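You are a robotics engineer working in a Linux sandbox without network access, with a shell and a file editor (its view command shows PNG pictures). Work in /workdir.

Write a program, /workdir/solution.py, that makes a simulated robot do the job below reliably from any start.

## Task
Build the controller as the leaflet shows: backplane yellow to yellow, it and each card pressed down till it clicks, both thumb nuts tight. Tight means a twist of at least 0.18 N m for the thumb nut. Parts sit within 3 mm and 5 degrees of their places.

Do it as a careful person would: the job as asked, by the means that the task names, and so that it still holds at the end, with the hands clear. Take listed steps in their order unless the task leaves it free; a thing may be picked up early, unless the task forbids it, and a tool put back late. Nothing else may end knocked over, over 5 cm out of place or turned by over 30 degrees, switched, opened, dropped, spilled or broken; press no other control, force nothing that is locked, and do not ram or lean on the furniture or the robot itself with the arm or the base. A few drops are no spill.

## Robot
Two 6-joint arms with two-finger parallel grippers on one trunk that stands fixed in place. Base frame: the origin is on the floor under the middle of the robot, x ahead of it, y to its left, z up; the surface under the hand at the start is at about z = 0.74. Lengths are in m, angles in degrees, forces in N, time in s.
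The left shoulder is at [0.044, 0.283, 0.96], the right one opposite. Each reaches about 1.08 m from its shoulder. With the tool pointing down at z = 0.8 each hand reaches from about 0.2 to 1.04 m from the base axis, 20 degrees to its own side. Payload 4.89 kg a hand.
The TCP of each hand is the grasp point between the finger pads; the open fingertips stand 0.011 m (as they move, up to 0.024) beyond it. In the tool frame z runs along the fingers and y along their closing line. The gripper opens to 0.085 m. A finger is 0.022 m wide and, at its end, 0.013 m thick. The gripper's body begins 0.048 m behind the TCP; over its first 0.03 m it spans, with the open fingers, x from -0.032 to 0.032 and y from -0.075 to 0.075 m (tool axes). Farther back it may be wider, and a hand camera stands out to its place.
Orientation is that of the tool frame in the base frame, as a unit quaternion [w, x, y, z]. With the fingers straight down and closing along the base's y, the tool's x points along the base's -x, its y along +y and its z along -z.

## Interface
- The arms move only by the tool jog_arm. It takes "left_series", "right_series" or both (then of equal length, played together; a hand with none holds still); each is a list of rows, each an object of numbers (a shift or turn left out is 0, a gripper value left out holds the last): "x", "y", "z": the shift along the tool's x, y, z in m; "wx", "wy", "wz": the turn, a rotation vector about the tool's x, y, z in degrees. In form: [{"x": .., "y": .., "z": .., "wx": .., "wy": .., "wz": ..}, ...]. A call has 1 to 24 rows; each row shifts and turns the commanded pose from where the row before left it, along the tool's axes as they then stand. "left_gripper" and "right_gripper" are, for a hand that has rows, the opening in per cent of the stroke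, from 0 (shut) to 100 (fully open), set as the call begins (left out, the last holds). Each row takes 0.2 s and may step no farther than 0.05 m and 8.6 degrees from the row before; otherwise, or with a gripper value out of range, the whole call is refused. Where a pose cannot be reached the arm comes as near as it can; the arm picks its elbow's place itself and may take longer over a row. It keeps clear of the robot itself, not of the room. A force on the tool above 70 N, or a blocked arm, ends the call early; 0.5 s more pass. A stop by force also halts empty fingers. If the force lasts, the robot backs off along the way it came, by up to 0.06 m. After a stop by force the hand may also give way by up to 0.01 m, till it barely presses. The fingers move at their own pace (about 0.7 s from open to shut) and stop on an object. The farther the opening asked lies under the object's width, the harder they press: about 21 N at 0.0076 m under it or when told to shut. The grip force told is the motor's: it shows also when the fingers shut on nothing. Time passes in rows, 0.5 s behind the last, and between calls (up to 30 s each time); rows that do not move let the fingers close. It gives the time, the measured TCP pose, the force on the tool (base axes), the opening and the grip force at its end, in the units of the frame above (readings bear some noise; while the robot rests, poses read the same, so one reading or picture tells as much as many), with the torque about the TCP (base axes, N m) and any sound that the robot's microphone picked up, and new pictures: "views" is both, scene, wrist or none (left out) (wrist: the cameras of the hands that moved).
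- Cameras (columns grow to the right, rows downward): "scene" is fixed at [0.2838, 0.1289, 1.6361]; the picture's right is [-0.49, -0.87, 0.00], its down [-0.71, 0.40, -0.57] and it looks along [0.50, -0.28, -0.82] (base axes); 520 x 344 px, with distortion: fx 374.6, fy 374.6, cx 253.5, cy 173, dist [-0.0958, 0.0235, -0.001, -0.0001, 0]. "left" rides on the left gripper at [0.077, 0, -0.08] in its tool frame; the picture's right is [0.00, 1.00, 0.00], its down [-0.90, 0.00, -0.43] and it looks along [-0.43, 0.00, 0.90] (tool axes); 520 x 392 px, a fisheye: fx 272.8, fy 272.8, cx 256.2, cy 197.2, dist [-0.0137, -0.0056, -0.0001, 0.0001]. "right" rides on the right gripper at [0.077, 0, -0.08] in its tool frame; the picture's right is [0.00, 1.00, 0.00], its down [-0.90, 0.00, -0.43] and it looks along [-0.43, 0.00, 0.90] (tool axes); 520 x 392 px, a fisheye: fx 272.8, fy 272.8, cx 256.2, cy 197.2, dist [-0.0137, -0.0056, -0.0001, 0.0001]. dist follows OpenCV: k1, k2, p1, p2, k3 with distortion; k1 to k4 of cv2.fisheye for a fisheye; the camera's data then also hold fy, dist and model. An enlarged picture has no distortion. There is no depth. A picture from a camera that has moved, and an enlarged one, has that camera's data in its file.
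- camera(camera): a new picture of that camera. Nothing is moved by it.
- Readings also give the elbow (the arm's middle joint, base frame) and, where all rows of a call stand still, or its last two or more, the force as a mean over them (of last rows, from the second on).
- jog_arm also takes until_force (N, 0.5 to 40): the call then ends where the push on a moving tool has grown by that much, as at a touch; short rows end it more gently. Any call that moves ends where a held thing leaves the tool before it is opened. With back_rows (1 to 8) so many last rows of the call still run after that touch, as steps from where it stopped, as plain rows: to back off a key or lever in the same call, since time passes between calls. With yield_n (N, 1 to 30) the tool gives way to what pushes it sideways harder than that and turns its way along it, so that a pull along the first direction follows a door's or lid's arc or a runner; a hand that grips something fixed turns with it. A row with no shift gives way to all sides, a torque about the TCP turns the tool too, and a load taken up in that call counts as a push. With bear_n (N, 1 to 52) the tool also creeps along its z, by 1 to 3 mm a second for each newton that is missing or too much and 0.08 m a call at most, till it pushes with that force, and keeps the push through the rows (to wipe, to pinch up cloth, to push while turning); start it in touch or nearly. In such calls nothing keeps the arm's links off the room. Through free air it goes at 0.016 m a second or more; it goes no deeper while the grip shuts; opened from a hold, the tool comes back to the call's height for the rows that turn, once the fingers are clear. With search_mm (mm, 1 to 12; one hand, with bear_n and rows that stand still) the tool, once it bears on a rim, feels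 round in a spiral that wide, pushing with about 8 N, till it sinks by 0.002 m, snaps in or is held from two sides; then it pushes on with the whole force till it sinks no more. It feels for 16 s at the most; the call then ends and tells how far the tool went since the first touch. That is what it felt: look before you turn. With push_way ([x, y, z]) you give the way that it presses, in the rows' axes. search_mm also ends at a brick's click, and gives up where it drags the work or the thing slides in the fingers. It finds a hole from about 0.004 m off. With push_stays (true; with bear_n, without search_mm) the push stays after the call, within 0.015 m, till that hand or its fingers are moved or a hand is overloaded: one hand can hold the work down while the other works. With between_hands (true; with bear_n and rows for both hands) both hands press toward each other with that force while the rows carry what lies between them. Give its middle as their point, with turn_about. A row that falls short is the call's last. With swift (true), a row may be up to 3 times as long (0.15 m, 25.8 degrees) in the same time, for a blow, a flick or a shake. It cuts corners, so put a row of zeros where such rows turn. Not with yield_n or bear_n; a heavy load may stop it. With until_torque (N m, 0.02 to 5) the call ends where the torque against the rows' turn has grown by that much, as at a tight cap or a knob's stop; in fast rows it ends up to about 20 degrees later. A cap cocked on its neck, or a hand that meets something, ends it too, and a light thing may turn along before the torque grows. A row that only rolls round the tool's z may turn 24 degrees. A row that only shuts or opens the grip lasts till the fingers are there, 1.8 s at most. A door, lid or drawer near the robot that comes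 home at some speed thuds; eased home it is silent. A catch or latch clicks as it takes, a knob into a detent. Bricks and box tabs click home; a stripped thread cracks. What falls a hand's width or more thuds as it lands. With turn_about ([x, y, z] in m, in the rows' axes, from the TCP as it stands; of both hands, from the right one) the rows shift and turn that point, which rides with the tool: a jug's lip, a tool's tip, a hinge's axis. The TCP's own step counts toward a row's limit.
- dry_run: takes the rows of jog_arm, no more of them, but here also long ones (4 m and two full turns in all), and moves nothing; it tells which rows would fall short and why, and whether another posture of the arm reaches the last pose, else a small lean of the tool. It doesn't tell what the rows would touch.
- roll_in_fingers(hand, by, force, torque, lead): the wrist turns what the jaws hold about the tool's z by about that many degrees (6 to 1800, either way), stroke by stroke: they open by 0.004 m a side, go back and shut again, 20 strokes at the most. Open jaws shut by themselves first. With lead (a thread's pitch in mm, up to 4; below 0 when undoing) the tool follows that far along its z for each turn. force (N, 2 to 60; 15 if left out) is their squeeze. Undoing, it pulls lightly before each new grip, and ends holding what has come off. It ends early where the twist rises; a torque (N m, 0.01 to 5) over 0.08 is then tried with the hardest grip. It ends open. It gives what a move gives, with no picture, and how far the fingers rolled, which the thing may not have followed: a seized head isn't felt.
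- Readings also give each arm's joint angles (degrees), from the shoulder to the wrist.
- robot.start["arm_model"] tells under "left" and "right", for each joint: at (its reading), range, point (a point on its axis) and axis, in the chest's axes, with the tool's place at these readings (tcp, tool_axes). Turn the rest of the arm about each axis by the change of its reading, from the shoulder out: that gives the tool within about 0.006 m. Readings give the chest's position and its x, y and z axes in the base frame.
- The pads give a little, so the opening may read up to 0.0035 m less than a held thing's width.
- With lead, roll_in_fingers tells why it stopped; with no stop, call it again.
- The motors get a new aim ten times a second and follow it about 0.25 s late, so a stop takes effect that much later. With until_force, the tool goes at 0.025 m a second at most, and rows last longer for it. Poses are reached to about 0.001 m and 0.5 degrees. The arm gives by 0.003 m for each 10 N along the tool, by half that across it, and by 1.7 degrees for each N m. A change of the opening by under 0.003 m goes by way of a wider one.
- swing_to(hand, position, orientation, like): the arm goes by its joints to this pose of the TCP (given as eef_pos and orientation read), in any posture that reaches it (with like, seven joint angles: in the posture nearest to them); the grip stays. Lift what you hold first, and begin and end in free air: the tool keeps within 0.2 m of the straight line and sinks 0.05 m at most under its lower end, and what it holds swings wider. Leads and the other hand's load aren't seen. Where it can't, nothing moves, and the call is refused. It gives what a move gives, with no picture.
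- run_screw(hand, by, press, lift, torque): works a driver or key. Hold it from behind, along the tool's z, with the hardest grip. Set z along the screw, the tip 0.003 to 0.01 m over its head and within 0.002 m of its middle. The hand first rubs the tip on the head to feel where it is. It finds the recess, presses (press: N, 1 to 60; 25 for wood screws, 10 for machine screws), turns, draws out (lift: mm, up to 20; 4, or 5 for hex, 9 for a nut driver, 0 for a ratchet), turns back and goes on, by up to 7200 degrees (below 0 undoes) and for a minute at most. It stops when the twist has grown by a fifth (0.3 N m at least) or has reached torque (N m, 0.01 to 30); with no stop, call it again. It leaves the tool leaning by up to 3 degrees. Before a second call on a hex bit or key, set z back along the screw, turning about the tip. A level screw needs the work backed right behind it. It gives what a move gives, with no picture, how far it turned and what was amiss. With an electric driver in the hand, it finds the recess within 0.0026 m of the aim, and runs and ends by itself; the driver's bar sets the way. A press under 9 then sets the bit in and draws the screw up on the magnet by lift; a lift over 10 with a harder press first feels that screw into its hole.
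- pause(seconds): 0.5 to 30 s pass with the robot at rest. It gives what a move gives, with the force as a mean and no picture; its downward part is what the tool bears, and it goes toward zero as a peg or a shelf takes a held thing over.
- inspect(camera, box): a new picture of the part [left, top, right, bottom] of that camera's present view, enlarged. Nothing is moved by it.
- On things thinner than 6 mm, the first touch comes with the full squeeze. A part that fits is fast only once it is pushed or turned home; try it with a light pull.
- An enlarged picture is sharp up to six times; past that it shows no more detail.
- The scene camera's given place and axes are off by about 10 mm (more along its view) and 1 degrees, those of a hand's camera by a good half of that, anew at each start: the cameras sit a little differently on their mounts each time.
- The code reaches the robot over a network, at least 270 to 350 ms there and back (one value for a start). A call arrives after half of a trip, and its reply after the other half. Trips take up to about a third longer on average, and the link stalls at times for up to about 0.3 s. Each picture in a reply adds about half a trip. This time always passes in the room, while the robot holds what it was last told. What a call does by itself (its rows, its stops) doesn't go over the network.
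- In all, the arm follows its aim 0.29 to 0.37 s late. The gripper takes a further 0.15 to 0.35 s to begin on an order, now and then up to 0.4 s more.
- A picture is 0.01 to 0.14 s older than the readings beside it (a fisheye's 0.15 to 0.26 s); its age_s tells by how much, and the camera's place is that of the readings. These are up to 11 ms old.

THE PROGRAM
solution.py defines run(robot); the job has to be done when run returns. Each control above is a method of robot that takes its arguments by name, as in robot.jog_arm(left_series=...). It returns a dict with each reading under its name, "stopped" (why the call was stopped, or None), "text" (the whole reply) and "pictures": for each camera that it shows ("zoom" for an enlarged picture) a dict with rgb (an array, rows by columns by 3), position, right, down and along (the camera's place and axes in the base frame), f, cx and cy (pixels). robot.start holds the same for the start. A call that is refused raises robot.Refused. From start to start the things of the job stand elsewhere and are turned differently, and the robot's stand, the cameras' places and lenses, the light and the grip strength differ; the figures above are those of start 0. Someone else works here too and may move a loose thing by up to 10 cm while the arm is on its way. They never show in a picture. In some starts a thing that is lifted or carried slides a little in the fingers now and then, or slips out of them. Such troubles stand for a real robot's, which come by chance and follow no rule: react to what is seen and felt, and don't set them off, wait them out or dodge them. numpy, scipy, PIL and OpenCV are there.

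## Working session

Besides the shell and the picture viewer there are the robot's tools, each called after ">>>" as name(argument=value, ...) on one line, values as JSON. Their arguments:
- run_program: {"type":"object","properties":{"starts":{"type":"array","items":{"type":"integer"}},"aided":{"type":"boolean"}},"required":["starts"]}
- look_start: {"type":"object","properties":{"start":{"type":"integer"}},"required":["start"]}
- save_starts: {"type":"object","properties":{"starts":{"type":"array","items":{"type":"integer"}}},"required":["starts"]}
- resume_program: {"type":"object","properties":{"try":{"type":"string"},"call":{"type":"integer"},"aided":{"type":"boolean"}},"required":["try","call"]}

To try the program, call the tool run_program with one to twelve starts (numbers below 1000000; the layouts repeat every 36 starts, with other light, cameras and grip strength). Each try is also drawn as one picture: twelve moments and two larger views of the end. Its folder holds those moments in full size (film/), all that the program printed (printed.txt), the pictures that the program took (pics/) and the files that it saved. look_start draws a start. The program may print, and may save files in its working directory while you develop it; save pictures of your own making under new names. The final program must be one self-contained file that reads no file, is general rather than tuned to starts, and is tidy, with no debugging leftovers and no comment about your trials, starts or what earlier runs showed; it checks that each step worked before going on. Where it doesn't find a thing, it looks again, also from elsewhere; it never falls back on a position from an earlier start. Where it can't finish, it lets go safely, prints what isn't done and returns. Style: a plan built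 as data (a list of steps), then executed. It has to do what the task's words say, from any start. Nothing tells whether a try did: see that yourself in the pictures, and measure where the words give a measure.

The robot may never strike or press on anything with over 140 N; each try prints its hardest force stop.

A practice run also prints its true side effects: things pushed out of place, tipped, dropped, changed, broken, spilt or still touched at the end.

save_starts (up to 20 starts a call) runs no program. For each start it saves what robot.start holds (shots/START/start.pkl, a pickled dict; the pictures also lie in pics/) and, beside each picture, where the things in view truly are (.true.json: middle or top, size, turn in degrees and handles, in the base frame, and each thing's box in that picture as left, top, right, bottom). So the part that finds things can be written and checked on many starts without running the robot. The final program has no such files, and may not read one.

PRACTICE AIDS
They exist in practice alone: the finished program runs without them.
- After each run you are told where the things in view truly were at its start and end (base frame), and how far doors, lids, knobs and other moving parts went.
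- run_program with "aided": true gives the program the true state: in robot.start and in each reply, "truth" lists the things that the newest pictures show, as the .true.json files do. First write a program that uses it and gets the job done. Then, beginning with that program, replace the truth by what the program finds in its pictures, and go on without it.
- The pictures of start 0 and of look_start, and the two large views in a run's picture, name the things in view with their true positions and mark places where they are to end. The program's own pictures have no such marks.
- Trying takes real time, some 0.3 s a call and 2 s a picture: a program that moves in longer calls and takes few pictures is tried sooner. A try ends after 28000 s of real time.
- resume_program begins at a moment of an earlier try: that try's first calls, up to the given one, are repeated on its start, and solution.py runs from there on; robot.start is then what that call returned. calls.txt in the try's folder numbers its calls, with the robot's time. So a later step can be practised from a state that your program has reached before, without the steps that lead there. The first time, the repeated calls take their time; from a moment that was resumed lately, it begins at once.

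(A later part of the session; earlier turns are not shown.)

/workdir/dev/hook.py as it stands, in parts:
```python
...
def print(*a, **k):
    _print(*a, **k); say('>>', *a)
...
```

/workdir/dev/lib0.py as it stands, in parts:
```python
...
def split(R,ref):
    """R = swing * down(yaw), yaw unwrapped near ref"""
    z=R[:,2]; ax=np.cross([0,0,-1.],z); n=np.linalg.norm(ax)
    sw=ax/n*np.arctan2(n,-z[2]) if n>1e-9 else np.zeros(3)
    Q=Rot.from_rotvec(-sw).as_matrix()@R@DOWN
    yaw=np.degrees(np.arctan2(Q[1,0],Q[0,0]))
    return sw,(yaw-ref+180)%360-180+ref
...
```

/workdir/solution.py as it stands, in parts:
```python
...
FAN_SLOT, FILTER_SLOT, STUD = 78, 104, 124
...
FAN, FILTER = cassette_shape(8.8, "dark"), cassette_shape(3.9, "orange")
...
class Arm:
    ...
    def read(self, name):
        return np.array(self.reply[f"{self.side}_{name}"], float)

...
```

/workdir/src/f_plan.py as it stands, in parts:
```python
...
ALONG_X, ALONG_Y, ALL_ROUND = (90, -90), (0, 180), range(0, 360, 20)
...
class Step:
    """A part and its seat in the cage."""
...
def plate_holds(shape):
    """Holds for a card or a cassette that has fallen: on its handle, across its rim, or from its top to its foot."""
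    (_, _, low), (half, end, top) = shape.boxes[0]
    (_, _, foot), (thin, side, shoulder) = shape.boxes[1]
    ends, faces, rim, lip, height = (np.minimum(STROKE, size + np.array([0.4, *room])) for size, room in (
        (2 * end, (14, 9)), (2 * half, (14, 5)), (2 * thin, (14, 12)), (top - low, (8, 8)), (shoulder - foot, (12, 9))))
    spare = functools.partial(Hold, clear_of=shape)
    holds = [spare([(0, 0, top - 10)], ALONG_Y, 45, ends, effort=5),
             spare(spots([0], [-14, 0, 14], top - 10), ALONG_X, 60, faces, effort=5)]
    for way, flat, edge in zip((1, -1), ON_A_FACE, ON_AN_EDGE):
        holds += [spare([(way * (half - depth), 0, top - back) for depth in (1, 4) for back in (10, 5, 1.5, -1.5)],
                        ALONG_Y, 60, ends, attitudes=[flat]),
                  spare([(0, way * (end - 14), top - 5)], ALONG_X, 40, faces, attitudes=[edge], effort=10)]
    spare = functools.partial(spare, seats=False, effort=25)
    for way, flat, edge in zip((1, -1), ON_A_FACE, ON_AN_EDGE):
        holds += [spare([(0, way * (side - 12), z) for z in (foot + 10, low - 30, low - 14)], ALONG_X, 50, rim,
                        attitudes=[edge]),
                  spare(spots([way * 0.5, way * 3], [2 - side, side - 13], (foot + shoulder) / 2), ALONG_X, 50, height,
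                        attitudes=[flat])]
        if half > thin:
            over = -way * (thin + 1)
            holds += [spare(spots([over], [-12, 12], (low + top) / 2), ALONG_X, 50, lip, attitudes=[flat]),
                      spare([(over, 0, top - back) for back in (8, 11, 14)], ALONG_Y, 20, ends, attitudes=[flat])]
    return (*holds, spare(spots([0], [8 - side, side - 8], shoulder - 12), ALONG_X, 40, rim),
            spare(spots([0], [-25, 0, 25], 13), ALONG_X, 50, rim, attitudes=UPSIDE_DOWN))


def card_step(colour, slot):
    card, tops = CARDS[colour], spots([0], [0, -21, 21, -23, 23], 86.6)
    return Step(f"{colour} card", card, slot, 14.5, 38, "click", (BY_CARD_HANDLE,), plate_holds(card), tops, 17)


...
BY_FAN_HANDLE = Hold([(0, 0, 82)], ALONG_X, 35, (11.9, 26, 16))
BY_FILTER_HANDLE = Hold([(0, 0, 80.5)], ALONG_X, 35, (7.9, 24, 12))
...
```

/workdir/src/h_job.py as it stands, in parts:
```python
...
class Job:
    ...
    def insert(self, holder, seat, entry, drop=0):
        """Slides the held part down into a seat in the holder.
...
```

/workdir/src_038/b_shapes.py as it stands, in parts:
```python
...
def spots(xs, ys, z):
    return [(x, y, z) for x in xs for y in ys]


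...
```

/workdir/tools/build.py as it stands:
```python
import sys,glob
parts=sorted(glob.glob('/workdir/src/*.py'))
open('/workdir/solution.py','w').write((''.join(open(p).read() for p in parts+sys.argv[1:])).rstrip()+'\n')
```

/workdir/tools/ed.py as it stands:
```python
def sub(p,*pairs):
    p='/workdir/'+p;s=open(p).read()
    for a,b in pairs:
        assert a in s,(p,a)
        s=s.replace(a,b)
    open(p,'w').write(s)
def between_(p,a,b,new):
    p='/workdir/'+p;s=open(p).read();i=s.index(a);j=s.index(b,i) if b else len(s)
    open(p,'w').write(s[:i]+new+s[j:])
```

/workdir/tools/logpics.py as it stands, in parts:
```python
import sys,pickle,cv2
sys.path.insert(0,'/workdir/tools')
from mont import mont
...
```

```bash
cd /workdir && cat > /tmp/e3.py <<'EOF'
import sys; sys.path.insert(0,'/workdir/tools')
from ed import sub
sub('src/f_plan.py',
("""                      spare([(over, 0, top - back) for back in (8, 11, 14)], ALONG_Y, 20, ends, attitudes=[flat])]
""","""                      spare(spots([over], [0], top - 11), ALONG_Y, 20, ends, attitudes=[flat], effort=40)]
"""),
("[0, -21, 21, -23, 23]","[0, -23, 23]"))
EOF
python3 /tmp/e3.py; cat dev/resc.sh; OMP_NUM_THREADS=1 timeout 400 python3 dev/t_255.py | tail -16 | cut -c1-200; (timeout 420 bash dev/resc.sh > /tmp/resc_new.txt 2>&1; grep -c OK /tmp/resc_new.txt; grep -v "OK$" /tmp/resc_new.txt | cut -c1-220)
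```

```text
cd /workdir; export OMP_NUM_THREADS=1
timeout 560 python3 dev/resc.py 0 2 $1 > /tmp/r0.txt 2>&1 & timeout 560 python3 dev/resc.py 1 2 $1 > /tmp/r1.txt 2>&1; wait; sort -V /tmp/r0.txt /tmp/r1.txt
   hold 12 left w 65 [140, 134, 134] best finger -2.2 (card rack) hand 1.3 (card rack) wrist 30.0 lean 2
   hold 14 right w 48 [16, 16, 16] best finger 1.7 (card rack) hand 9.5 (card rack) wrist 30.0 lean 2
   hold 14 left w 48 [18, 18, 18] best finger 1.7 (card rack) hand 9.5 (card rack) wrist 30.0 lean 2
lay yellow card l2>0 w48 e60 [883.3 258.  745.8] [23.42  0.   75.6 ]
install yellow card r41>45 w48 e26 [ 871.8  -255.94  754.5 ] [15.37  0.   96.95]
OK
0 bar [None, 'r [  0. -23.  87.] lean0 e238', 'r [  0. -23.  87.] lean0 e238', 'r [  0. -23.  87.] lean0 e238', 'r [  0. -23.  87.] lean0 e238', 'r [  0. -23.  87.] lean0 e238', 'r [  0. -23.  87.] le
0 open [None, 'r [ 0.  0. 87.] lean0 e0', 'r [ 0.  0. 87.] lean0 e0', 'r [ 0.  0. 87.] lean0 e0', 'r [ 0.  0. 87.] lean0 e0', 'r [ 0.  0. 87.] lean0 e0', 'r [ 0.  0. 87.] lean0 e0']
3 bar [None, 'r [  0. -23.  87.] lean0 e240', 'r [  0. -23.  87.] lean0 e238', 'r [  0. -23.  87.] lean0 e238', 'r [  0. -23.  87.] lean0 e238', 'r [  0. -23.  87.] lean0 e238', 'r [  0. -23.  87.] le
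3 open [None, 'r [ 0.  1. 87.] lean5 e4', 'r [ 0.  1. 87.] lean5 e3', 'r [ 0.  0. 87.] lean0 e2', 'r [ 0.  0. 87.] lean0 e0', 'r [ 0.  0. 87.] lean0 e0', 'r [ 0.  0. 87.] lean0 e0']
7 bar [None, 'r [  0. -23.  87.] lean0 e239', 'r [  0. -23.  87.] lean0 e239', 'r [  0. -23.  87.] lean0 e239', 'r [  0. -23.  87.] lean0 e239', 'r [  0. -23.  87.] lean0 e239', 'r [  0. -23.  87.] le
7 open [None, 'r [ 0.  0. 87.] lean0 e0', 'r [ 0.  0. 87.] lean0 e0', 'r [ 0.  0. 87.] lean0 e0', 'r [ 0.  0. 87.] lean0 e0', 'r [ 0.  0. 87.] lean0 e0', 'r [ 0.  0. 87.] lean0 e0']
12 bar [None, 'r [  0. -23.  87.] lean0 e238', 'r [  0. -23.  87.] lean0 e238', 'r [  0. -23.  87.] lean0 e238', 'r [  0. -23.  87.] lean0 e238', 'r [  0. -23.  87.] lean0 e238', 'r [  0. -23.  87.] l
12 open [None, 'r [ 0.  0. 87.] lean0 e0', 'r [ 0.  0. 87.] lean0 e0', 'r [ 0.  0. 87.] lean0 e0', 'r [ 0.  0. 87.] lean0 e0', 'r [ 0.  0. 87.] lean0 e0', 'r [ 0.  0. 87.] lean0 e0']
33 bar [None, 'r [ 0. 23. 87.] lean0 e238', 'r [ 0. 23. 87.] lean0 e238', 'r [ 0. 23. 87.] lean0 e238', 'r [ 0. 23. 87.] lean0 e238', 'r [ 0. 23. 87.] lean0 e238', 'r [ 0. 23. 87.] lean0 e238']
33 open [None, 'r [ 0.  0. 87.] lean0 e0', 'r [ 0.  0. 87.] lean0 e0', 'r [ 0.  0. 87.] lean0 e0', 'r [ 0.  0. 87.] lean0 e0', 'r [ 0.  0. 87.] lean0 e0', 'r [ 0.  0. 87.] lean0 e0']
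119
0.3 fan t120 n0 3s NONE
1.1 yellow t110 n0 4s NONE
7.3 fan t17 n36 13s lay r33>40 w47 e17 | lay l>0 w47 e0 | lay l>0 w47 e0 | lay l>0 w47 e0 | lay l>0 w47 e0 | LOOP
9.3 fan t95 n0 2s NONE
33/195v22 thumb t91 n0 3s NONE
33/195v94 green t29 n0 4s NONE
33/195v133 green t89 n0 4s NONE
33/197v30 thumb t89 n0 4s NONE
```

```bash
cd /workdir && cat > /tmp/e4.py <<'EOF'
import sys; sys.path.insert(0,'/workdir/tools')
from ed import sub
sub('src/f_plan.py',
("""                      spare(spots([over], [0], top - 11), ALONG_Y, 20, ends, attitudes=[flat], effort=40)]
""","""                      spare([(over, 0, top - 10), (over, 0, top - 14)], ALONG_Y, 20, ends, attitudes=[flat], effort=40)]
"""))
EOF
python3 /tmp/e4.py; OMP_NUM_THREADS=1 timeout 400 python3 dev/t_255.py | sed -n 10,19p | cut -c1-200; python3 tools/build.py && awk 'length>120' solution.py | head; python3 -m pyflakes solution.py 2>&1 | head; diff clean_038.py solution.py; python3 -c "
import ast;ast.parse(open('/workdir/solution.py').read());import sys;sys.path.insert(0,'/workdir');import solution;print(len(solution.PLAN))"; cp solution.py clean_039.py; rm -rf src_039; cp -r src src_039
```

```text
   hold 5 right w 48 [174, 166, 166] best finger -4.4 (card rack) hand 5.8 (card rack) wrist 30.0 lean 2
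   hold 5 left w 48 [182, 174, 174] best finger -4.4 (card rack) hand 5.8 (card rack) wrist 30.0 lean 2
   hold 12 right w 65 [114, 106, 106] best finger -2.2 (card rack) hand 1.3 (card rack) wrist 30.0 lean 2
   hold 12 left w 65 [140, 134, 134] best finger -2.2 (card rack) hand 1.3 (card rack) wrist 30.0 lean 2
   hold 14 right w 48 [34, 32, 32] best finger 4.7 (card rack) hand 9.5 (card rack) wrist 30.0 lean 2
   hold 14 left w 48 [36, 36, 36] best finger 4.7 (card rack) hand 9.5 (card rack) wrist 30.0 lean 2
lay yellow card l2>0 w48 e48 [883.3 258.  745.8] [23.42  0.   72.6 ]
install yellow card r41>45 w48 e26 [ 871.8  -255.94  754.5 ] [15.37  0.   96.95]
OK
0 bar [None, 'r [  0. -23.  87.] lean0 e238', 'r [  0. -23.  87.] lean0 e238', 'r [  0. -23.  87.] lean0 e238', 'r [  0. -23.  87.] lean0 e238', 'r [  0. -23.  87.] lean0 e238', 'r [  0. -23.  87.] le
    Step("air filter", FILTER, FILTER_SLOT, 8, 51, "rest", (BY_FILTER_HANDLE,), plate_holds(FILTER), [(0, 0, 93.4)], 29),
python3.13: No module named pyflakes
1192c1192
<     top: tuple = None       # where it is pressed down
---
>     tops: tuple = ()        # where it can be pressed down
1221c1221,1223
<             holds += [spare(spots([-way * (thin + 1)], [-12, 12], (low + top) / 2), ALONG_X, 50, lip, attitudes=[flat])]
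---
>             over = -way * (thin + 1)
>             holds += [spare(spots([over], [-12, 12], (low + top) / 2), ALONG_X, 50, lip, attitudes=[flat]),
>                       spare([(over, 0, top - 10), (over, 0, top - 14)], ALONG_Y, 20, ends, attitudes=[flat], effort=40)]
1227,1228c1229,1230
<     card = CARDS[colour]
<     return Step(f"{colour} card", card, slot, 14.5, 38, "click", (BY_CARD_HANDLE,), plate_holds(card), (0, 0, 86.6), 17)
---
>     card, tops = CARDS[colour], spots([0], [0, -23, 23], 86.6)
>     return Step(f"{colour} card", card, slot, 14.5, 38, "click", (BY_CARD_HANDLE,), plate_holds(card), tops, 17)
1263c1265
<     Step("backplane", BACKPLANE, -28, 11, 4, "click", (BY_CONNECTORS,), BY_ANY_CONNECTOR, (14, -6, 11.2)),
---
>     Step("backplane", BACKPLANE, -28, 11, 4, "click", (BY_CONNECTORS,), BY_ANY_CONNECTOR, [(14, -6, 11.2)]),
1265,1267c1267,1269
<     Step("air filter", FILTER, FILTER_SLOT, 8, 51, "rest", (BY_FILTER_HANDLE,), plate_holds(FILTER), (0, 0, 93.4), 29),
<     Step("fan cassette", FAN, FAN_SLOT, 8, 51, "rest", (BY_FAN_HANDLE,), plate_holds(FAN), (0, 0, 93.4), 18),
<     Step("retaining bar", BAR, 0, 102, 16, "rest", BY_BAR, BY_FALLEN_BAR, (0, 0, 9.7), spins=ALONG_Y),
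---
>     Step("air filter", FILTER, FILTER_SLOT, 8, 51, "rest", (BY_FILTER_HANDLE,), plate_holds(FILTER), [(0, 0, 93.4)], 29),
>     Step("fan cassette", FAN, FAN_SLOT, 8, 51, "rest", (BY_FAN_HANDLE,), plate_holds(FAN), [(0, 0, 93.4)], 18),
>     Step("retaining bar", BAR, 0, 102, 16, "rest", BY_BAR, BY_FALLEN_BAR, [(0, 0, 9.7)], spins=ALONG_Y),
1754a1757
> BAR_DROP = 2            # let go this high, so that the fingertips stay off the cards
2011a2015
>         guided = part.step.drop > 0
2025c2029
<             arm.move(raised(target(along, aside if drop else across), entry + 8), step=5, angle=2)
---
>             arm.move(raised(target(along, aside if guided else across), entry + 8), step=5, angle=2)
2029c2033
<             if self.latched > latched or -5 < height < (drop + 8 if drop else 4):
---
>             if self.latched > latched or -5 < height < (drop + 8 if guided else 4):
2095c2099
<         self.insert(cage, seat, step.entry, step.drop)
---
>         self.insert(cage, seat, step.entry, BAR_DROP if part.shape is BAR else step.drop)
2116,2117c2120,2121
<         hold = Hold([part.step.top], ALONG_X + ALONG_Y, 35, (0, 0, 0), 25)
<         grip = min(self.planner.usable([hold], [part.place], self.bench.others(part)), default=None,
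---
>         holds = [Hold([top], ALONG_X + ALONG_Y, 35, (0, 0, 0), 25, effort=10 * abs(top[1])) for top in part.step.tops]
>         grip = min(self.planner.usable(holds, [part.place], self.bench.others(part)), default=None,
12
```

```bash
cd /workdir && cat > /tmp/e5.py <<'EOF'
import sys; sys.path.insert(0,'/workdir/tools')
from ed import sub
sub('src/f_plan.py',
("""tops, 17)

""","""tops, 17)


def cassette_step(name, shape, slot, hold, drop):
    return Step(name, shape, slot, 8, 51, "rest", (hold,), plate_holds(shape), [(0, 0, 93.4)], drop)

"""),
("""    Step("air filter", FILTER, FILTER_SLOT, 8, 51, "rest", (BY_FILTER_HANDLE,), plate_holds(FILTER), [(0, 0, 93.4)], 29),
    Step("fan cassette", FAN, FAN_SLOT, 8, 51, "rest", (BY_FAN_HANDLE,), plate_holds(FAN), [(0, 0, 93.4)], 18),
""","""    cassette_step("air filter", FILTER, FILTER_SLOT, BY_FILTER_HANDLE, 29),
    cassette_step("fan cassette", FAN, FAN_SLOT, BY_FAN_HANDLE, 18),
"""))
EOF
python3 /tmp/e5.py; python3 tools/build.py && awk 'length>120' solution.py | head; sed -n 1226,1240p solution.py; python3 -c "
import sys;sys.path.insert(0,'/workdir');import solution
for s in solution.PLAN: print(s.name,s.x,s.z,s.entry,s.finish,s.tops,s.drop,len(s.holds),len(s.spare_holds))"; cp solution.py clean_039.py; rm -rf src_039; cp -r src src_039; OMP_NUM_THREADS=1 timeout 200 python3 dev/plan_all.py "[6,11]"
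```

```text
def card_step(colour, slot):
    card, tops = CARDS[colour], spots([0], [0, -23, 23], 86.6)
    return Step(f"{colour} card", card, slot, 14.5, 38, "click", (BY_CARD_HANDLE,), plate_holds(card), tops, 17)


def cassette_step(name, shape, slot, hold, drop):
    return Step(name, shape, slot, 8, 51, "rest", (hold,), plate_holds(shape), [(0, 0, 93.4)], drop)


BY_CONNECTORS = Hold([(0, -2, 2.8)], ALONG_X, 25, (38.3, 43, 43))
BY_ANY_CONNECTOR = (
    Hold(spots(range(-70, 71, 28), [-6], 3.5), ALONG_Y, 50, (65.3, 80, 75), seats=False),
    Hold(spots(range(-56, 57, 28), [-20, 8], 3.5), ALONG_X, 60, (38.3, 43, 43), seats=False, effort=15))
backplane -28 11 4 click [(14, -6, 11.2)] 0 1 2
red card -98 14.5 38 click [(0, 0, 86.6), (0, -23, 86.6), (0, 23, 86.6)] 17 1 16
blue card -70 14.5 38 click [(0, 0, 86.6), (0, -23, 86.6), (0, 23, 86.6)] 17 1 16
white card -42 14.5 38 click [(0, 0, 86.6), (0, -23, 86.6), (0, 23, 86.6)] 17 1 16
green card -14 14.5 38 click [(0, 0, 86.6), (0, -23, 86.6), (0, 23, 86.6)] 17 1 16
green card 14 14.5 38 click [(0, 0, 86.6), (0, -23, 86.6), (0, 23, 86.6)] 17 1 16
yellow card 42 14.5 38 click [(0, 0, 86.6), (0, -23, 86.6), (0, 23, 86.6)] 17 1 16
air filter 104 8 51 rest [(0, 0, 93.4)] 29 1 12
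fan cassette 78 8 51 rest [(0, 0, 93.4)] 18 1 12
retaining bar 0 102 16 rest [(0, 0, 9.7)] 0 5 3
thumb nut -124 118 0 screw () 0 4 7
thumb nut 124 118 0 screw () 0 4 7
6 r r r r r r r r r r r r 6s
11 [lay nut l [-197.   31.]] r r l r r r r r r r r r 10s
```

>>> run_program(starts=[255,258,259,260,261,262,263,264,265,266,267,268], aided=false)

```text
start 255: the program ran to its end; ended at 2344 s after 806 calls; force stops 0; side effects: none; picture: runs/039_start255/film.png
truly, at the start (base frame, m): card cage middle [0.894, -0.214, 0.799], turned -93.0 degrees; fan cassette middle [0.91, -0.505, 0.792], turned -90.0 degrees; air filter middle [0.91, -0.455, 0.792], turned -90.0 degrees; retaining bar middle [0.741, -0.222, 0.745], turned 107.0 degrees; backplane middle [0.758, -0.489, 0.746], turned -81.0 degrees; red plug-in card middle [0.79, 0.029, 0.788], turned -90.0 degrees; blue plug-in card middle [0.79, 0.134, 0.788], turned -90.0 degrees; white plug-in card middle [0.79, -0.036, 0.788], turned -90.0 degrees; green plug-in card middle [0.79, 0.1, 0.788], turned -90.0 degrees; green plug-in card middle [0.79, -0.002, 0.788], turned -90.0 degrees; yellow plug-in card middle [0.79, 0.064, 0.788], turned -90.0 degrees; thumb nut middle [0.905, 0.122, 0.747], turned -175.0 degrees; thumb nut middle [0.933, 0.195, 0.747], turned -121.0 degrees
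truly, at the end (base frame, m): card cage middle [0.874, -0.215, 0.799], turned -94.0 degrees; fan cassette middle [0.87, -0.293, 0.795], turned -94.0 degrees; air filter middle [0.868, -0.319, 0.795], turned -93.0 degrees; retaining bar middle [0.874, -0.215, 0.847], turned -94.0 degrees; backplane middle [0.876, -0.187, 0.757], turned -94.0 degrees; red plug-in card middle [0.881, -0.12, 0.799], turned -94.0 degrees; blue plug-in card middle [0.879, -0.145, 0.799], turned -94.0 degrees; white plug-in card middle [0.877, -0.173, 0.799], turned -94.0 degrees; green plug-in card middle [0.875, -0.201, 0.799], turned -94.0 degrees; green plug-in card middle [0.874, -0.229, 0.799], turned -94.0 degrees; yellow plug-in card middle [0.872, -0.259, 0.799], turned -94.0 degrees; thumb nut middle [0.883, -0.091, 0.859], turned -176.0 degrees; thumb nut middle [0.866, -0.338, 0.859], turned -25.0 degrees; short blue capsule middle [0.784, 0.75, 0.825], turned 180.0 degrees
Trouble: the part slipped out of the fingers.
Trouble: the part slipped out of the fingers.
Trouble: the red card is not in its seat.
Trouble: the red card is not in its seat.
Trouble: the red card is not in its seat.
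Trouble: the part slipped out of the fingers.
Trouble: the part slipped out of the fingers.
Trouble: the thumb nut lay elsewhere.
The controller is built.

start 258: the program ran to its end; ended at 1107 s after 361 calls; force stops 0; side effects: none; picture: runs/039_start258/film.png
truly, at the start (base frame, m): card cage middle [0.774, -0.271, 0.799], turned -90.0 degrees; fan cassette middle [0.86, -0.555, 0.792], turned -90.0 degrees; air filter middle [0.86, -0.505, 0.792], turned -90.0 degrees; retaining bar middle [0.931, -0.31, 0.745], turned 114.0 degrees; backplane middle [0.695, -0.54, 0.746], turned 113.0 degrees; red plug-in card middle [0.74, -0.021, 0.788], turned -90.0 degrees; blue plug-in card middle [0.74, 0.084, 0.788], turned -90.0 degrees; white plug-in card middle [0.74, -0.086, 0.788], turned -90.0 degrees; green plug-in card middle [0.74, 0.05, 0.788], turned -90.0 degrees; green plug-in card middle [0.74, -0.052, 0.788], turned -90.0 degrees; yellow plug-in card middle [0.74, 0.014, 0.788], turned -90.0 degrees; thumb nut middle [0.643, -0.013, 0.747], turned 0.0 degrees; thumb nut middle [0.908, -0.114, 0.747], turned -80.0 degrees
truly, at the end (base frame, m): card cage middle [0.773, -0.27, 0.799], turned -89.0 degrees; fan cassette middle [0.774, -0.348, 0.795], turned -89.0 degrees; air filter middle [0.775, -0.374, 0.795], turned -89.0 degrees; retaining bar middle [0.772, -0.27, 0.847], turned -89.0 degrees; backplane middle [0.773, -0.242, 0.757], turned -89.0 degrees; red plug-in card middle [0.772, -0.175, 0.799], turned -89.0 degrees; blue plug-in card middle [0.772, -0.2, 0.799], turned -89.0 degrees; white plug-in card middle [0.773, -0.228, 0.799], turned -89.0 degrees; green plug-in card middle [0.773, -0.256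, 0.799], turned -89.0 degrees; green plug-in card middle [0.773, -0.284, 0.799], turned -89.0 degrees; yellow plug-in card middle [0.774, -0.315, 0.799], turned -89.0 degrees; thumb nut middle [0.772, -0.146, 0.859], turned 146.0 degrees; thumb nut middle [0.774, -0.394, 0.859], turned 44.0 degrees; short blue capsule middle [0.734, 0.7, 0.825], turned -180.0 degrees
The controller is built.

start 259: the program ran to its end; ended at 1306 s after 423 calls; force stops 0; side effects: none; picture: runs/039_start259/film.png
truly, at the start (base frame, m): card cage middle [0.843, -0.166, 0.799], turned 11.0 degrees; fan cassette middle [0.86, -0.355, 0.792], turned -90.0 degrees; air filter middle [0.86, -0.305, 0.792], turned -90.0 degrees; retaining bar middle [0.936, 0.166, 0.745], turned 100.0 degrees; backplane middle [0.747, -0.492, 0.746], turned -89.0 degrees; red plug-in card middle [0.74, 0.179, 0.788], turned -90.0 degrees; blue plug-in card middle [0.74, 0.284, 0.788], turned -90.0 degrees; white plug-in card middle [0.74, 0.114, 0.788], turned -90.0 degrees; green plug-in card middle [0.74, 0.25, 0.788], turned -90.0 degrees; green plug-in card middle [0.74, 0.148, 0.788], turned -90.0 degrees; yellow plug-in card middle [0.74, 0.214, 0.788], turned -90.0 degrees; thumb nut middle [0.758, 0.042, 0.747], turned -109.0 degrees; thumb nut middle [0.652, 0.037, 0.747], turned -133.0 degrees
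truly, at the end (base frame, m): card cage middle [0.783, -0.167, 0.799], turned 12.0 degrees; fan cassette middle [0.859, -0.151, 0.795], turned 12.0 degrees; air filter middle [0.884, -0.146, 0.795], turned 12.0 degrees; retaining bar middle [0.782, -0.166, 0.847], turned -168.0 degrees; backplane middle [0.755, -0.173, 0.757], turned 12.0 degrees; red plug-in card middle [0.69, -0.187, 0.799], turned 12.0 degrees; blue plug-in card middle [0.714, -0.182, 0.799], turned 12.0 degrees; white plug-in card middle [0.742, -0.176, 0.799], turned 12.0 degrees; green plug-in card middle [0.796, -0.164, 0.799], turned 12.0 degrees; green plug-in card middle [0.769, -0.17, 0.799], turned 12.0 degrees; yellow plug-in card middle [0.826, -0.158, 0.799], turned 12.0 degrees; thumb nut middle [0.661, -0.193, 0.859], turned 41.0 degrees; thumb nut middle [0.904, -0.141, 0.859], turned 38.0 degrees
The controller is built.

start 260: the program ran to its end; ended at 1250 s after 419 calls; force stops 0; side effects: none; picture: runs/039_start260/film.png
truly, at the start (base frame, m): card cage middle [0.906, -0.193, 0.799], turned -176.0 degrees; fan cassette middle [0.91, -0.455, 0.792], turned -90.0 degrees; air filter middle [0.91, -0.405, 0.792], turned -90.0 degrees; retaining bar middle [0.692, -0.21, 0.745], turned -101.0 degrees; backplane middle [0.735, -0.441, 0.746], turned -158.0 degrees; red plug-in card middle [0.79, 0.079, 0.788], turned -90.0 degrees; blue plug-in card middle [0.79, 0.184, 0.788], turned -90.0 degrees; white plug-in card middle [0.79, 0.014, 0.788], turned -90.0 degrees; green plug-in card middle [0.79, 0.15, 0.788], turned -90.0 degrees; green plug-in card middle [0.79, 0.048, 0.788], turned -90.0 degrees; yellow plug-in card middle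 [0.79, 0.114, 0.788], turned -90.0 degrees; thumb nut middle [0.683, 0.166, 0.747], turned -151.0 degrees; thumb nut middle [0.903, 0.257, 0.747], turned -73.0 degrees
truly, at the end (base frame, m): card cage middle [0.809, -0.235, 0.799], turned -177.0 degrees; fan cassette middle [0.731, -0.24, 0.795], turned -177.0 degrees; air filter middle [0.705, -0.241, 0.795], turned -177.0 degrees; retaining bar middle [0.808, -0.234, 0.847], turned -177.0 degrees; backplane middle [0.837, -0.233, 0.757], turned -177.0 degrees; red plug-in card middle [0.904, -0.23, 0.799], turned -177.0 degrees; blue plug-in card middle [0.879, -0.231, 0.799], turned -177.0 degrees; white plug-in card middle [0.851, -0.233, 0.799], turned -177.0 degrees; green plug-in card middle [0.823, -0.234, 0.799], turned -177.0 degrees; green plug-in card middle [0.795, -0.236, 0.799], turned -177.0 degrees; yellow plug-in card middle [0.765, -0.238, 0.799], turned -177.0 degrees; thumb nut middle [0.933, -0.228, 0.859], turned -38.0 degrees; thumb nut middle [0.685, -0.242, 0.859], turned 62.0 degrees
The controller is built.

start 261: the program ran to its end; ended at 1757 s after 653 calls; force stops 0; side effects: none; picture: runs/039_start261/film.png
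truly, at the start (base frame, m): card cage middle [0.822, -0.287, 0.799], turned -84.0 degrees; fan cassette middle [0.96, -0.555, 0.792], turned -90.0 degrees; air filter middle [0.96, -0.505, 0.792], turned -90.0 degrees; retaining bar middle [0.966, -0.218, 0.745], turned -75.0 degrees; backplane middle [0.825, -0.677, 0.746], turned -14.0 degrees; red plug-in card middle [0.84, -0.021, 0.788], turned -90.0 degrees; blue plug-in card middle [0.84, 0.084, 0.788], turned -90.0 degrees; white plug-in card middle [0.84, -0.086, 0.788], turned -90.0 degrees; green plug-in card middle [0.84, 0.05, 0.788], turned -90.0 degrees; green plug-in card middle [0.84, -0.052, 0.788], turned -90.0 degrees; yellow plug-in card middle [0.84, 0.014, 0.788], turned -90.0 degrees; thumb nut middle [0.734, 0.04, 0.747], turned -47.0 degrees; thumb nut middle [0.836, 0.16, 0.747], turned 114.0 degrees
truly, at the end (base frame, m): card cage middle [0.821, -0.287, 0.799], turned -84.0 degrees; fan cassette middle [0.829, -0.365, 0.795], turned -84.0 degrees; air filter middle [0.833, -0.391, 0.795], turned -84.0 degrees; retaining bar middle [0.821, -0.288, 0.847], turned 96.0 degrees; backplane middle [0.818, -0.259, 0.757], turned -84.0 degrees; red plug-in card middle [0.811, -0.193, 0.799], turned -84.0 degrees; blue plug-in card middle [0.814, -0.218, 0.799], turned -84.0 degrees; white plug-in card middle [0.817, -0.246, 0.799], turned -83.0 degrees; green plug-in card middle [0.82, -0.273, 0.799], turned -84.0 degrees; green plug-in card middle [0.823, -0.301, 0.799], turned -84.0 degrees; yellow plug-in card middle [0.826, -0.331, 0.799], turned -84.0 degrees; thumb nut middle [0.808, -0.164, 0.859], turned 98.0 degrees; thumb nut middle [0.835, -0.411, 0.859], turned -141.0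 degrees; short blue capsule middle [0.834, 0.7, 0.825], turned -180.0 degrees
Trouble: the thumb nut lay elsewhere.
Trouble: the red card is not in its seat.
Trouble: the red card is not in its seat.
The controller is built.

start 262: the program ran to its end; ended at 1471 s after 493 calls; force stops 0; side effects: none; picture: runs/039_start262/film.png
truly, at the start (base frame, m): card cage middle [0.842, -0.106, 0.799], turned -90.0 degrees; fan cassette middle [0.96, -0.405, 0.792], turned -90.0 degrees; air filter middle [0.96, -0.355, 0.792], turned -90.0 degrees; retaining bar middle [1.028, -0.2, 0.745], turned -68.0 degrees; backplane middle [0.849, -0.522, 0.746], turned 9.0 degrees; red plug-in card middle [0.84, 0.129, 0.788], turned -90.0 degrees; blue plug-in card middle [0.84, 0.234, 0.788], turned -90.0 degrees; white plug-in card middle [0.84, 0.064, 0.788], turned -90.0 degrees; green plug-in card middle [0.84, 0.2, 0.788], turned -90.0 degrees; green plug-in card middle [0.84, 0.098, 0.788], turned -90.0 degrees; yellow plug-in card middle [0.84, 0.164, 0.788], turned -90.0 degrees; thumb nut middle [0.966, 0.165, 0.747], turned -54.0 degrees; thumb nut middle [0.733, 0.171, 0.747], turned -70.0 degrees
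truly, at the end (base frame, m): card cage middle [0.764, -0.106, 0.799], turned -90.0 degrees; fan cassette middle [0.764, -0.184, 0.795], turned -90.0 degrees; air filter middle [0.763, -0.21, 0.795], turned -90.0 degrees; retaining bar middle [0.764, -0.107, 0.847], turned 90.0 degrees; backplane middle [0.763, -0.078, 0.757], turned -90.0 degrees; red plug-in card middle [0.763, -0.011, 0.799], turned -90.0 degrees; blue plug-in card middle [0.763, -0.036, 0.799], turned -90.0 degrees; white plug-in card middle [0.763, -0.064, 0.799], turned -90.0 degrees; green plug-in card middle [0.764, -0.12, 0.799], turned -90.0 degrees; green plug-in card middle [0.763, -0.092, 0.799], turned -90.0 degrees; yellow plug-in card middle [0.764, -0.151, 0.799], turned -90.0 degrees; thumb nut middle [0.764, -0.23, 0.859], turned 128.0 degrees; thumb nut middle [0.763, 0.018, 0.859], turned 55.0 degrees
The controller is built.

start 263: the program ran to its end; ended at 731 s after 312 calls; force stops 0; side effects: none; picture: runs/039_start263/film.png
truly, at the start (base frame, m): card cage middle [0.698, -0.216, 0.799], turned -83.0 degrees; fan cassette middle [0.86, -0.505, 0.792], turned -90.0 degrees; air filter middle [0.86, -0.455, 0.792], turned -90.0 degrees; retaining bar middle [0.899, -0.294, 0.745], turned 116.0 degrees; backplane middle [0.657, -0.476, 0.746], turned 85.0 degrees; red plug-in card middle [0.74, 0.029, 0.788], turned -90.0 degrees; blue plug-in card middle [0.74, 0.134, 0.788], turned -90.0 degrees; white plug-in card middle [0.74, -0.036, 0.788], turned -90.0 degrees; green plug-in card middle [0.74, 0.1, 0.788], turned -90.0 degrees; green plug-in card middle [0.74, -0.002, 0.788], turned -90.0 degrees; yellow plug-in card middle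 [0.74, 0.064, 0.788], turned -90.0 degrees; thumb nut middle [0.857, 0.191, 0.747], turned 159.0 degrees; thumb nut middle [0.878, -0.095, 0.747], turned -123.0 degrees
truly, at the end (base frame, m): card cage middle [0.698, -0.216, 0.799], turned -83.0 degrees; fan cassette middle [0.707, -0.293, 0.795], turned -83.0 degrees; air filter middle [0.711, -0.319, 0.795], turned -83.0 degrees; retaining bar middle [0.786, -0.196, 0.745], turned 94.0 degrees; backplane middle [0.695, -0.188, 0.757], turned -83.0 degrees; red plug-in card middle [0.687, -0.122, 0.799], turned -83.0 degrees; blue plug-in card middle [0.69, -0.147, 0.799], turned -83.0 degrees; white plug-in card middle [0.693, -0.174, 0.799], turned -83.0 degrees; green plug-in card middle [0.696, -0.202, 0.799], turned -83.0 degrees; green plug-in card middle [0.7, -0.23, 0.799], turned -83.0 degrees; yellow plug-in card middle [0.704, -0.26, 0.799], turned -83.0 degrees; thumb nut middle [0.857, 0.191, 0.747], turned 159.0 degrees; thumb nut middle [0.878, -0.095, 0.747], turned -123.0 degrees; short blue capsule middle [0.734, 0.75, 0.825], turned 180.0 degrees
Trouble: the part slipped out of the fingers.
Stopped: the next part is out of reach.
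Not done: retaining bar, thumb nut, thumb nut

start 264: the program ran to its end; ended at 1262 s after 415 calls; force stops 0; side effects: none; picture: runs/039_start264/film.png
truly, at the start (base frame, m): card cage middle [0.79, -0.281, 0.799], turned 93.0 degrees; fan cassette middle [0.96, -0.505, 0.792], turned -90.0 degrees; air filter middle [0.96, -0.455, 0.792], turned -90.0 degrees; retaining bar middle [0.96, -0.147, 0.745], turned 97.0 degrees; backplane middle [0.788, -0.526, 0.746], turned 19.0 degrees; red plug-in card middle [0.84, 0.029, 0.788], turned -90.0 degrees; blue plug-in card middle [0.84, 0.134, 0.788], turned -90.0 degrees; white plug-in card middle [0.84, -0.036, 0.788], turned -90.0 degrees; green plug-in card middle [0.84, 0.1, 0.788], turned -90.0 degrees; green plug-in card middle [0.84, -0.002, 0.788], turned -90.0 degrees; yellow plug-in card middle [0.84, 0.064, 0.788], turned -90.0 degrees; thumb nut middle [1.018, -0.053, 0.747], turned 3.0 degrees; thumb nut middle [0.726, 0.177, 0.747], turned 119.0 degrees
truly, at the end (base frame, m): card cage middle [0.789, -0.28, 0.799], turned 93.0 degrees; fan cassette middle [0.785, -0.203, 0.795], turned 93.0 degrees; air filter middle [0.783, -0.176, 0.795], turned 93.0 degrees; retaining bar middle [0.789, -0.281, 0.847], turned -87.0 degrees; backplane middle [0.79, -0.308, 0.757], turned 93.0 degrees; red plug-in card middle [0.794, -0.375, 0.799], turned 93.0 degrees; blue plug-in card middle [0.793, -0.35, 0.799], turned 93.0 degrees; white plug-in card middle [0.791, -0.322, 0.799], turned 93.0 degrees; green plug-in card middle [0.789, -0.294, 0.799], turned 93.0 degrees; green plug-in card middle [0.788, -0.266, 0.799], turned 93.0 degrees; yellow plug-in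 card middle [0.786, -0.236, 0.799], turned 93.0 degrees; thumb nut middle [0.782, -0.156, 0.859], turned 45.0 degrees; thumb nut middle [0.795, -0.404, 0.859], turned -132.0 degrees
The controller is built.

start 265: the program ran to its end; ended at 1378 s after 444 calls; force stops 0; side effects: none; picture: runs/039_start265/film.png
truly, at the start (base frame, m): card cage middle [0.789, -0.138, 0.799], turned -76.0 degrees; fan cassette middle [0.91, -0.405, 0.792], turned -90.0 degrees; air filter middle [0.91, -0.355, 0.792], turned -90.0 degrees; retaining bar middle [0.96, -0.074, 0.745], turned -90.0 degrees; backplane middle [0.821, -0.518, 0.746], turned -162.0 degrees; red plug-in card middle [0.79, 0.129, 0.788], turned -90.0 degrees; blue plug-in card middle [0.79, 0.234, 0.788], turned -90.0 degrees; white plug-in card middle [0.79, 0.064, 0.788], turned -90.0 degrees; green plug-in card middle [0.79, 0.2, 0.788], turned -90.0 degrees; green plug-in card middle [0.79, 0.098, 0.788], turned -90.0 degrees; yellow plug-in card middle [0.79, 0.164, 0.788], turned -90.0 degrees; thumb nut middle [0.668, 0.062, 0.747], turned -113.0 degrees; thumb nut middle [0.642, -0.006, 0.747], turned 134.0 degrees
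truly, at the end (base frame, m): card cage middle [0.788, -0.138, 0.799], turned -76.0 degrees; fan cassette middle [0.807, -0.214, 0.795], turned -76.0 degrees; air filter middle [0.813, -0.239, 0.795], turned -76.0 degrees; retaining bar middle [0.787, -0.137, 0.847], turned 104.0 degrees; backplane middle [0.782, -0.11, 0.757], turned -76.0 degrees; red plug-in card middle [0.766, -0.045, 0.799], turned -76.0 degrees; blue plug-in card middle [0.772, -0.07, 0.799], turned -76.0 degrees; white plug-in card middle [0.778, -0.097, 0.799], turned -76.0 degrees; green plug-in card middle [0.792, -0.151, 0.799], turned -76.0 degrees; green plug-in card middle [0.785, -0.124, 0.799], turned -76.0 degrees; yellow plug-in card middle [0.799, -0.181, 0.799], turned -76.0 degrees; thumb nut middle [0.759, -0.017, 0.859], turned 47.0 degrees; thumb nut middle [0.818, -0.258, 0.859], turned -89.0 degrees
Trouble: the part slipped out of the fingers.
The controller is built.

start 266: the program ran to its end; ended at 1325 s after 450 calls; force stops 0; side effects: none; picture: runs/039_start266/film.png
truly, at the start (base frame, m): card cage middle [0.821, -0.241, 0.799], turned -76.0 degrees; fan cassette middle [0.91, -0.505, 0.792], turned -90.0 degrees; air filter middle [0.91, -0.455, 0.792], turned -90.0 degrees; retaining bar middle [1.01, -0.252, 0.745], turned 98.0 degrees; backplane middle [0.733, -0.515, 0.746], turned 14.0 degrees; red plug-in card middle [0.79, 0.029, 0.788], turned -90.0 degrees; blue plug-in card middle [0.79, 0.134, 0.788], turned -90.0 degrees; white plug-in card middle [0.79, -0.036, 0.788], turned -90.0 degrees; green plug-in card middle [0.79, 0.1, 0.788], turned -90.0 degrees; green plug-in card middle [0.79, -0.002, 0.788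], turned -90.0 degrees; yellow plug-in card middle [0.79, 0.064, 0.788], turned -90.0 degrees; thumb nut middle [0.683, -0.187, 0.747], turned 79.0 degrees; thumb nut middle [0.675, 0.154, 0.747], turned 146.0 degrees
truly, at the end (base frame, m): card cage middle [0.821, -0.24, 0.799], turned -76.0 degrees; fan cassette middle [0.84, -0.315, 0.795], turned -76.0 degrees; air filter middle [0.847, -0.341, 0.795], turned -76.0 degrees; retaining bar middle [0.82, -0.24, 0.847], turned -76.0 degrees; backplane middle [0.814, -0.213, 0.757], turned -76.0 degrees; red plug-in card middle [0.798, -0.148, 0.799], turned -76.0 degrees; blue plug-in card middle [0.804, -0.172, 0.799], turned -76.0 degrees; white plug-in card middle [0.811, -0.199, 0.799], turned -76.0 degrees; green plug-in card middle [0.818, -0.227, 0.799], turned -76.0 degrees; green plug-in card middle [0.824, -0.254, 0.799], turned -76.0 degrees; yellow plug-in card middle [0.832, -0.283, 0.799], turned -76.0 degrees; thumb nut middle [0.791, -0.12, 0.859], turned -122.0 degrees; thumb nut middle [0.851, -0.36, 0.859], turned -96.0 degrees; short blue capsule middle [0.784, 0.75, 0.825], turned 180.0 degrees
Trouble: the part slipped out of the fingers.
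The controller is built.

start 267: the program ran to its end; ended at 2092 s after 698 calls; force stops 0; side effects: none; picture: runs/039_start267/film.png
truly, at the start (base frame, m): card cage middle [0.81, -0.102, 0.799], turned -77.0 degrees; fan cassette middle [0.91, -0.405, 0.792], turned -90.0 degrees; air filter middle [0.91, -0.355, 0.792], turned -90.0 degrees; retaining bar middle [0.934, -0.195, 0.745], turned -90.0 degrees; backplane middle [0.719, -0.413, 0.746], turned 108.0 degrees; red plug-in card middle [0.79, 0.129, 0.788], turned -90.0 degrees; blue plug-in card middle [0.79, 0.234, 0.788], turned -90.0 degrees; white plug-in card middle [0.79, 0.064, 0.788], turned -90.0 degrees; green plug-in card middle [0.79, 0.2, 0.788], turned -90.0 degrees; green plug-in card middle [0.79, 0.098, 0.788], turned -90.0 degrees; yellow plug-in card middle [0.79, 0.164, 0.788], turned -90.0 degrees; thumb nut middle [0.977, -0.153, 0.747], turned -77.0 degrees; thumb nut middle [0.671, -0.13, 0.747], turned 3.0 degrees
truly, at the end (base frame, m): card cage middle [0.81, -0.102, 0.799], turned -77.0 degrees; fan cassette middle [0.826, -0.178, 0.795], turned -77.0 degrees; air filter middle [0.833, -0.203, 0.795], turned -77.0 degrees; retaining bar middle [0.809, -0.103, 0.847], turned -77.0 degrees; backplane middle [0.803, -0.075, 0.757], turned -77.0 degrees; red plug-in card middle [0.788, -0.01, 0.799], turned -77.0 degrees; blue plug-in card middle [0.794, -0.034, 0.799], turned -77.0 degrees; white plug-in card middle [0.8, -0.061, 0.799], turned -77.0 degrees; green plug-in card middle [0.806, -0.089, 0.799], turned -77.0 degrees; green plug-in card middle [0.813, -0.116, 0.799], turned -77.0 degrees; yellow plug-in card middle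 [0.82, -0.146, 0.799], turned -77.0 degrees; thumb nut middle [0.837, -0.223, 0.859], turned -98.0 degrees; thumb nut middle [0.782, 0.019, 0.859], turned 163.0 degrees
Trouble: the fingers missed the white card.
Trouble: the part slipped out of the fingers.
Trouble: the part slipped out of the fingers.
Trouble: the part slipped out of the fingers.
Trouble: the part slipped out of the fingers.
The controller is built.

start 268: the program ran to its end; ended at 1155 s after 370 calls; force stops 0; side effects: none; picture: runs/039_start268/film.png
truly, at the start (base frame, m): card cage middle [0.719, -0.211, 0.799], turned -81.0 degrees; fan cassette middle [0.86, -0.505, 0.792], turned -90.0 degrees; air filter middle [0.86, -0.455, 0.792], turned -90.0 degrees; retaining bar middle [0.862, -0.274, 0.745], turned 86.0 degrees; backplane middle [0.708, -0.612, 0.746], turned -69.0 degrees; red plug-in card middle [0.74, 0.029, 0.788], turned -90.0 degrees; blue plug-in card middle [0.74, 0.134, 0.788], turned -90.0 degrees; white plug-in card middle [0.74, -0.036, 0.788], turned -90.0 degrees; green plug-in card middle [0.74, 0.1, 0.788], turned -90.0 degrees; green plug-in card middle [0.74, -0.002, 0.788], turned -90.0 degrees; yellow plug-in card middle [0.74, 0.064, 0.788], turned -90.0 degrees; thumb nut middle [0.836, -0.065, 0.747], turned -34.0 degrees; thumb nut middle [0.904, 0.019, 0.747], turned 11.0 degrees
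truly, at the end (base frame, m): card cage middle [0.718, -0.211, 0.799], turned -81.0 degrees; fan cassette middle [0.73, -0.288, 0.795], turned -81.0 degrees; air filter middle [0.735, -0.314, 0.795], turned -81.0 degrees; retaining bar middle [0.718, -0.211, 0.847], turned -81.0 degrees; backplane middle [0.714, -0.183, 0.757], turned -81.0 degrees; red plug-in card middle [0.703, -0.117, 0.799], turned -81.0 degrees; blue plug-in card middle [0.707, -0.142, 0.799], turned -81.0 degrees; white plug-in card middle [0.712, -0.17, 0.799], turned -81.0 degrees; green plug-in card middle [0.716, -0.197, 0.799], turned -81.0 degrees; green plug-in card middle [0.721, -0.225, 0.799], turned -81.0 degrees; yellow plug-in card middle [0.725, -0.255, 0.799], turned -81.0 degrees; thumb nut middle [0.699, -0.089, 0.859], turned 142.0 degrees; thumb nut middle [0.738, -0.333, 0.859], turned 125.0 degrees; short blue capsule middle [0.734, 0.75, 0.825], turned -180.0 degrees
Trouble: the retaining bar lay elsewhere.
The controller is built.
```

View /workdir/runs/039_start263/film.png

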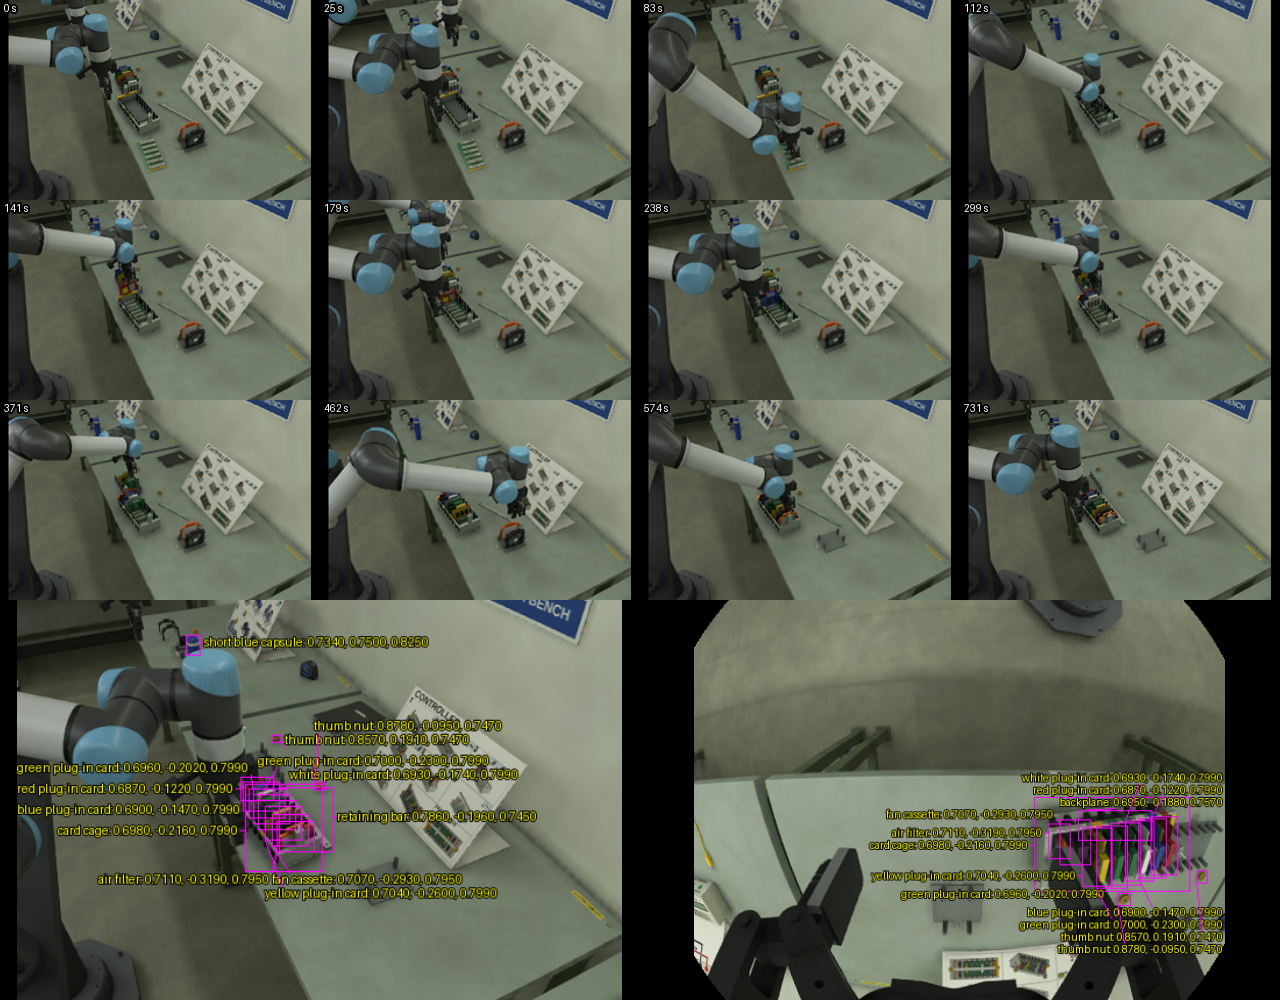

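```bash
cd /workdir; python3 - <<'EOF'
import re
for n in (261,255):
    L=[l.split() for l in open(f'runs/039_start{n}/calls.txt')]
    s=''
    for l in L[:330]:
        c={'jog_arm':'.','inspect':'i','camera':'C','roll_in_fingers':'R'}.get(l[3],'?')
        s+=c if int(l[0])%20 else f'{c}[{l[0]}:{float(l[1]):.0f}]'
    print(n,s)
EOF
ls runs/039_start261/pics | grep png | tr '\n' ' '; cat tools/mont.py
```

```text
261 .i..i.C.C..C.C..i...[20:75]i............i...i..[40:128]C.C.i...i...........[60:180]..i...i.....i..i....[80:232]....................[100:267]....................[120:301]....................[140:336]....................[160:378]..................i.[180:419].i......i...........[200:461]........i.i.i.i.i.i.[220:524]i.i.i.i..i......i...[240:574]...............i.i.i[260:610].i.i.i.i.i.i.i..i...[280:687]...i................[300:726].................i..[320:766]i.....i..i
255 .i..i.C.C..C.C..i..i[20:72]......i...i...i.....[40:121]...i.i.i.i.i.i.i.i.i[60:182].i...i............i.[80:236]i.i.i.i.i.i.i.i.i...[100:306]i...........i.i.i.i.[120:343]i.i.i.i.i.i.i...i...[140:412]........i...i.......[160:459].i.i.i.i.i.i.i.i.i.i[180:519].i...i.............i[200:584]...i.....i..i.......[220:632]....................[240:671]....................[260:710]....................[280:743].........i..i......i[300:783]....................[320:821].....i.i.i
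000_left.png 000_right.png 000_scene.png 002_zoom.png 006_zoom.png 009_right.png 011_right.png 015_left.png 018_left.png 022_zoom.png 028_zoom.png 046_zoom.png 051_zoom.png 055_left.png 057_left.png 060_zoom.png 065_zoom.png 082_zoom.png 087_zoom.png 094_zoom.png 098_zoom.png 212_zoom.png 215_zoom.png 223_zoom.png 244_zoom.png 247_zoom.png 249_zoom.png 251_zoom.png 253_zoom.png 256_zoom.png 258_zoom.png 260_zoom.png 262_zoom.png 264_zoom.png 268_zoom.png 275_zoom.png 295_zoom.png 297_zoom.png 300_zoom.png 302_zoom.png 304_zoom.png 307_zoom.png 309_zoom.png 311_zoom.png 313_zoom.png 315_zoom.png 318_zoom.png 326_zoom.png 361_zoom.png 365_zoom.png 371_zoom.png 374_zoom.png 396_zoom.png 399_zoom.png 407_zoom.png 432_zoom.png 435_zoom.png 442_zoom.png 468_zoom.png 471_zoom.png 479_zoom.png 504_zoom.png 508_zoom.png 515_zoom.png 528_zoom.png 531_zoom.png 538_zoom.png 542_zoom.png 552_zoom.png 585_zoom.png 588_zoom.png 595_zoom.png 598_zoom.png 616_zoom.png 620_zoom.png 629_zoom.png 635_zoom.png 638_zoom.png 642_zoom.png 650_zoom.png 673_zoom.png 677_zoom.png 686_zoom.png import sys,cv2,numpy as np
def mont(files,out,cols=3,scale=1.0):
    ims=[cv2.imread(f) if isinstance(f,str) else f for f in files]
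    if scale!=1: ims=[cv2.resize(i,None,fx=scale,fy=scale,interpolation=cv2.INTER_AREA if scale<1 else cv2.INTER_CUBIC) for i in ims]
    h=max(i.shape[0] for i in ims); w=max(i.shape[1] for i in ims)
    rows=(len(ims)+cols-1)//cols
    M=np.zeros((rows*h,cols*w,3),np.uint8)
    for k,i in enumerate(ims):
        M[k//cols*h:k//cols*h+i.shape[0],k%cols*w:k%cols*w+i.shape[1]]=i
    cv2.imwrite(out,M)
if __name__=='__main__':
    mont(sys.argv[4:],sys.argv[1],int(sys.argv[2]),float(sys.argv[3]))
```

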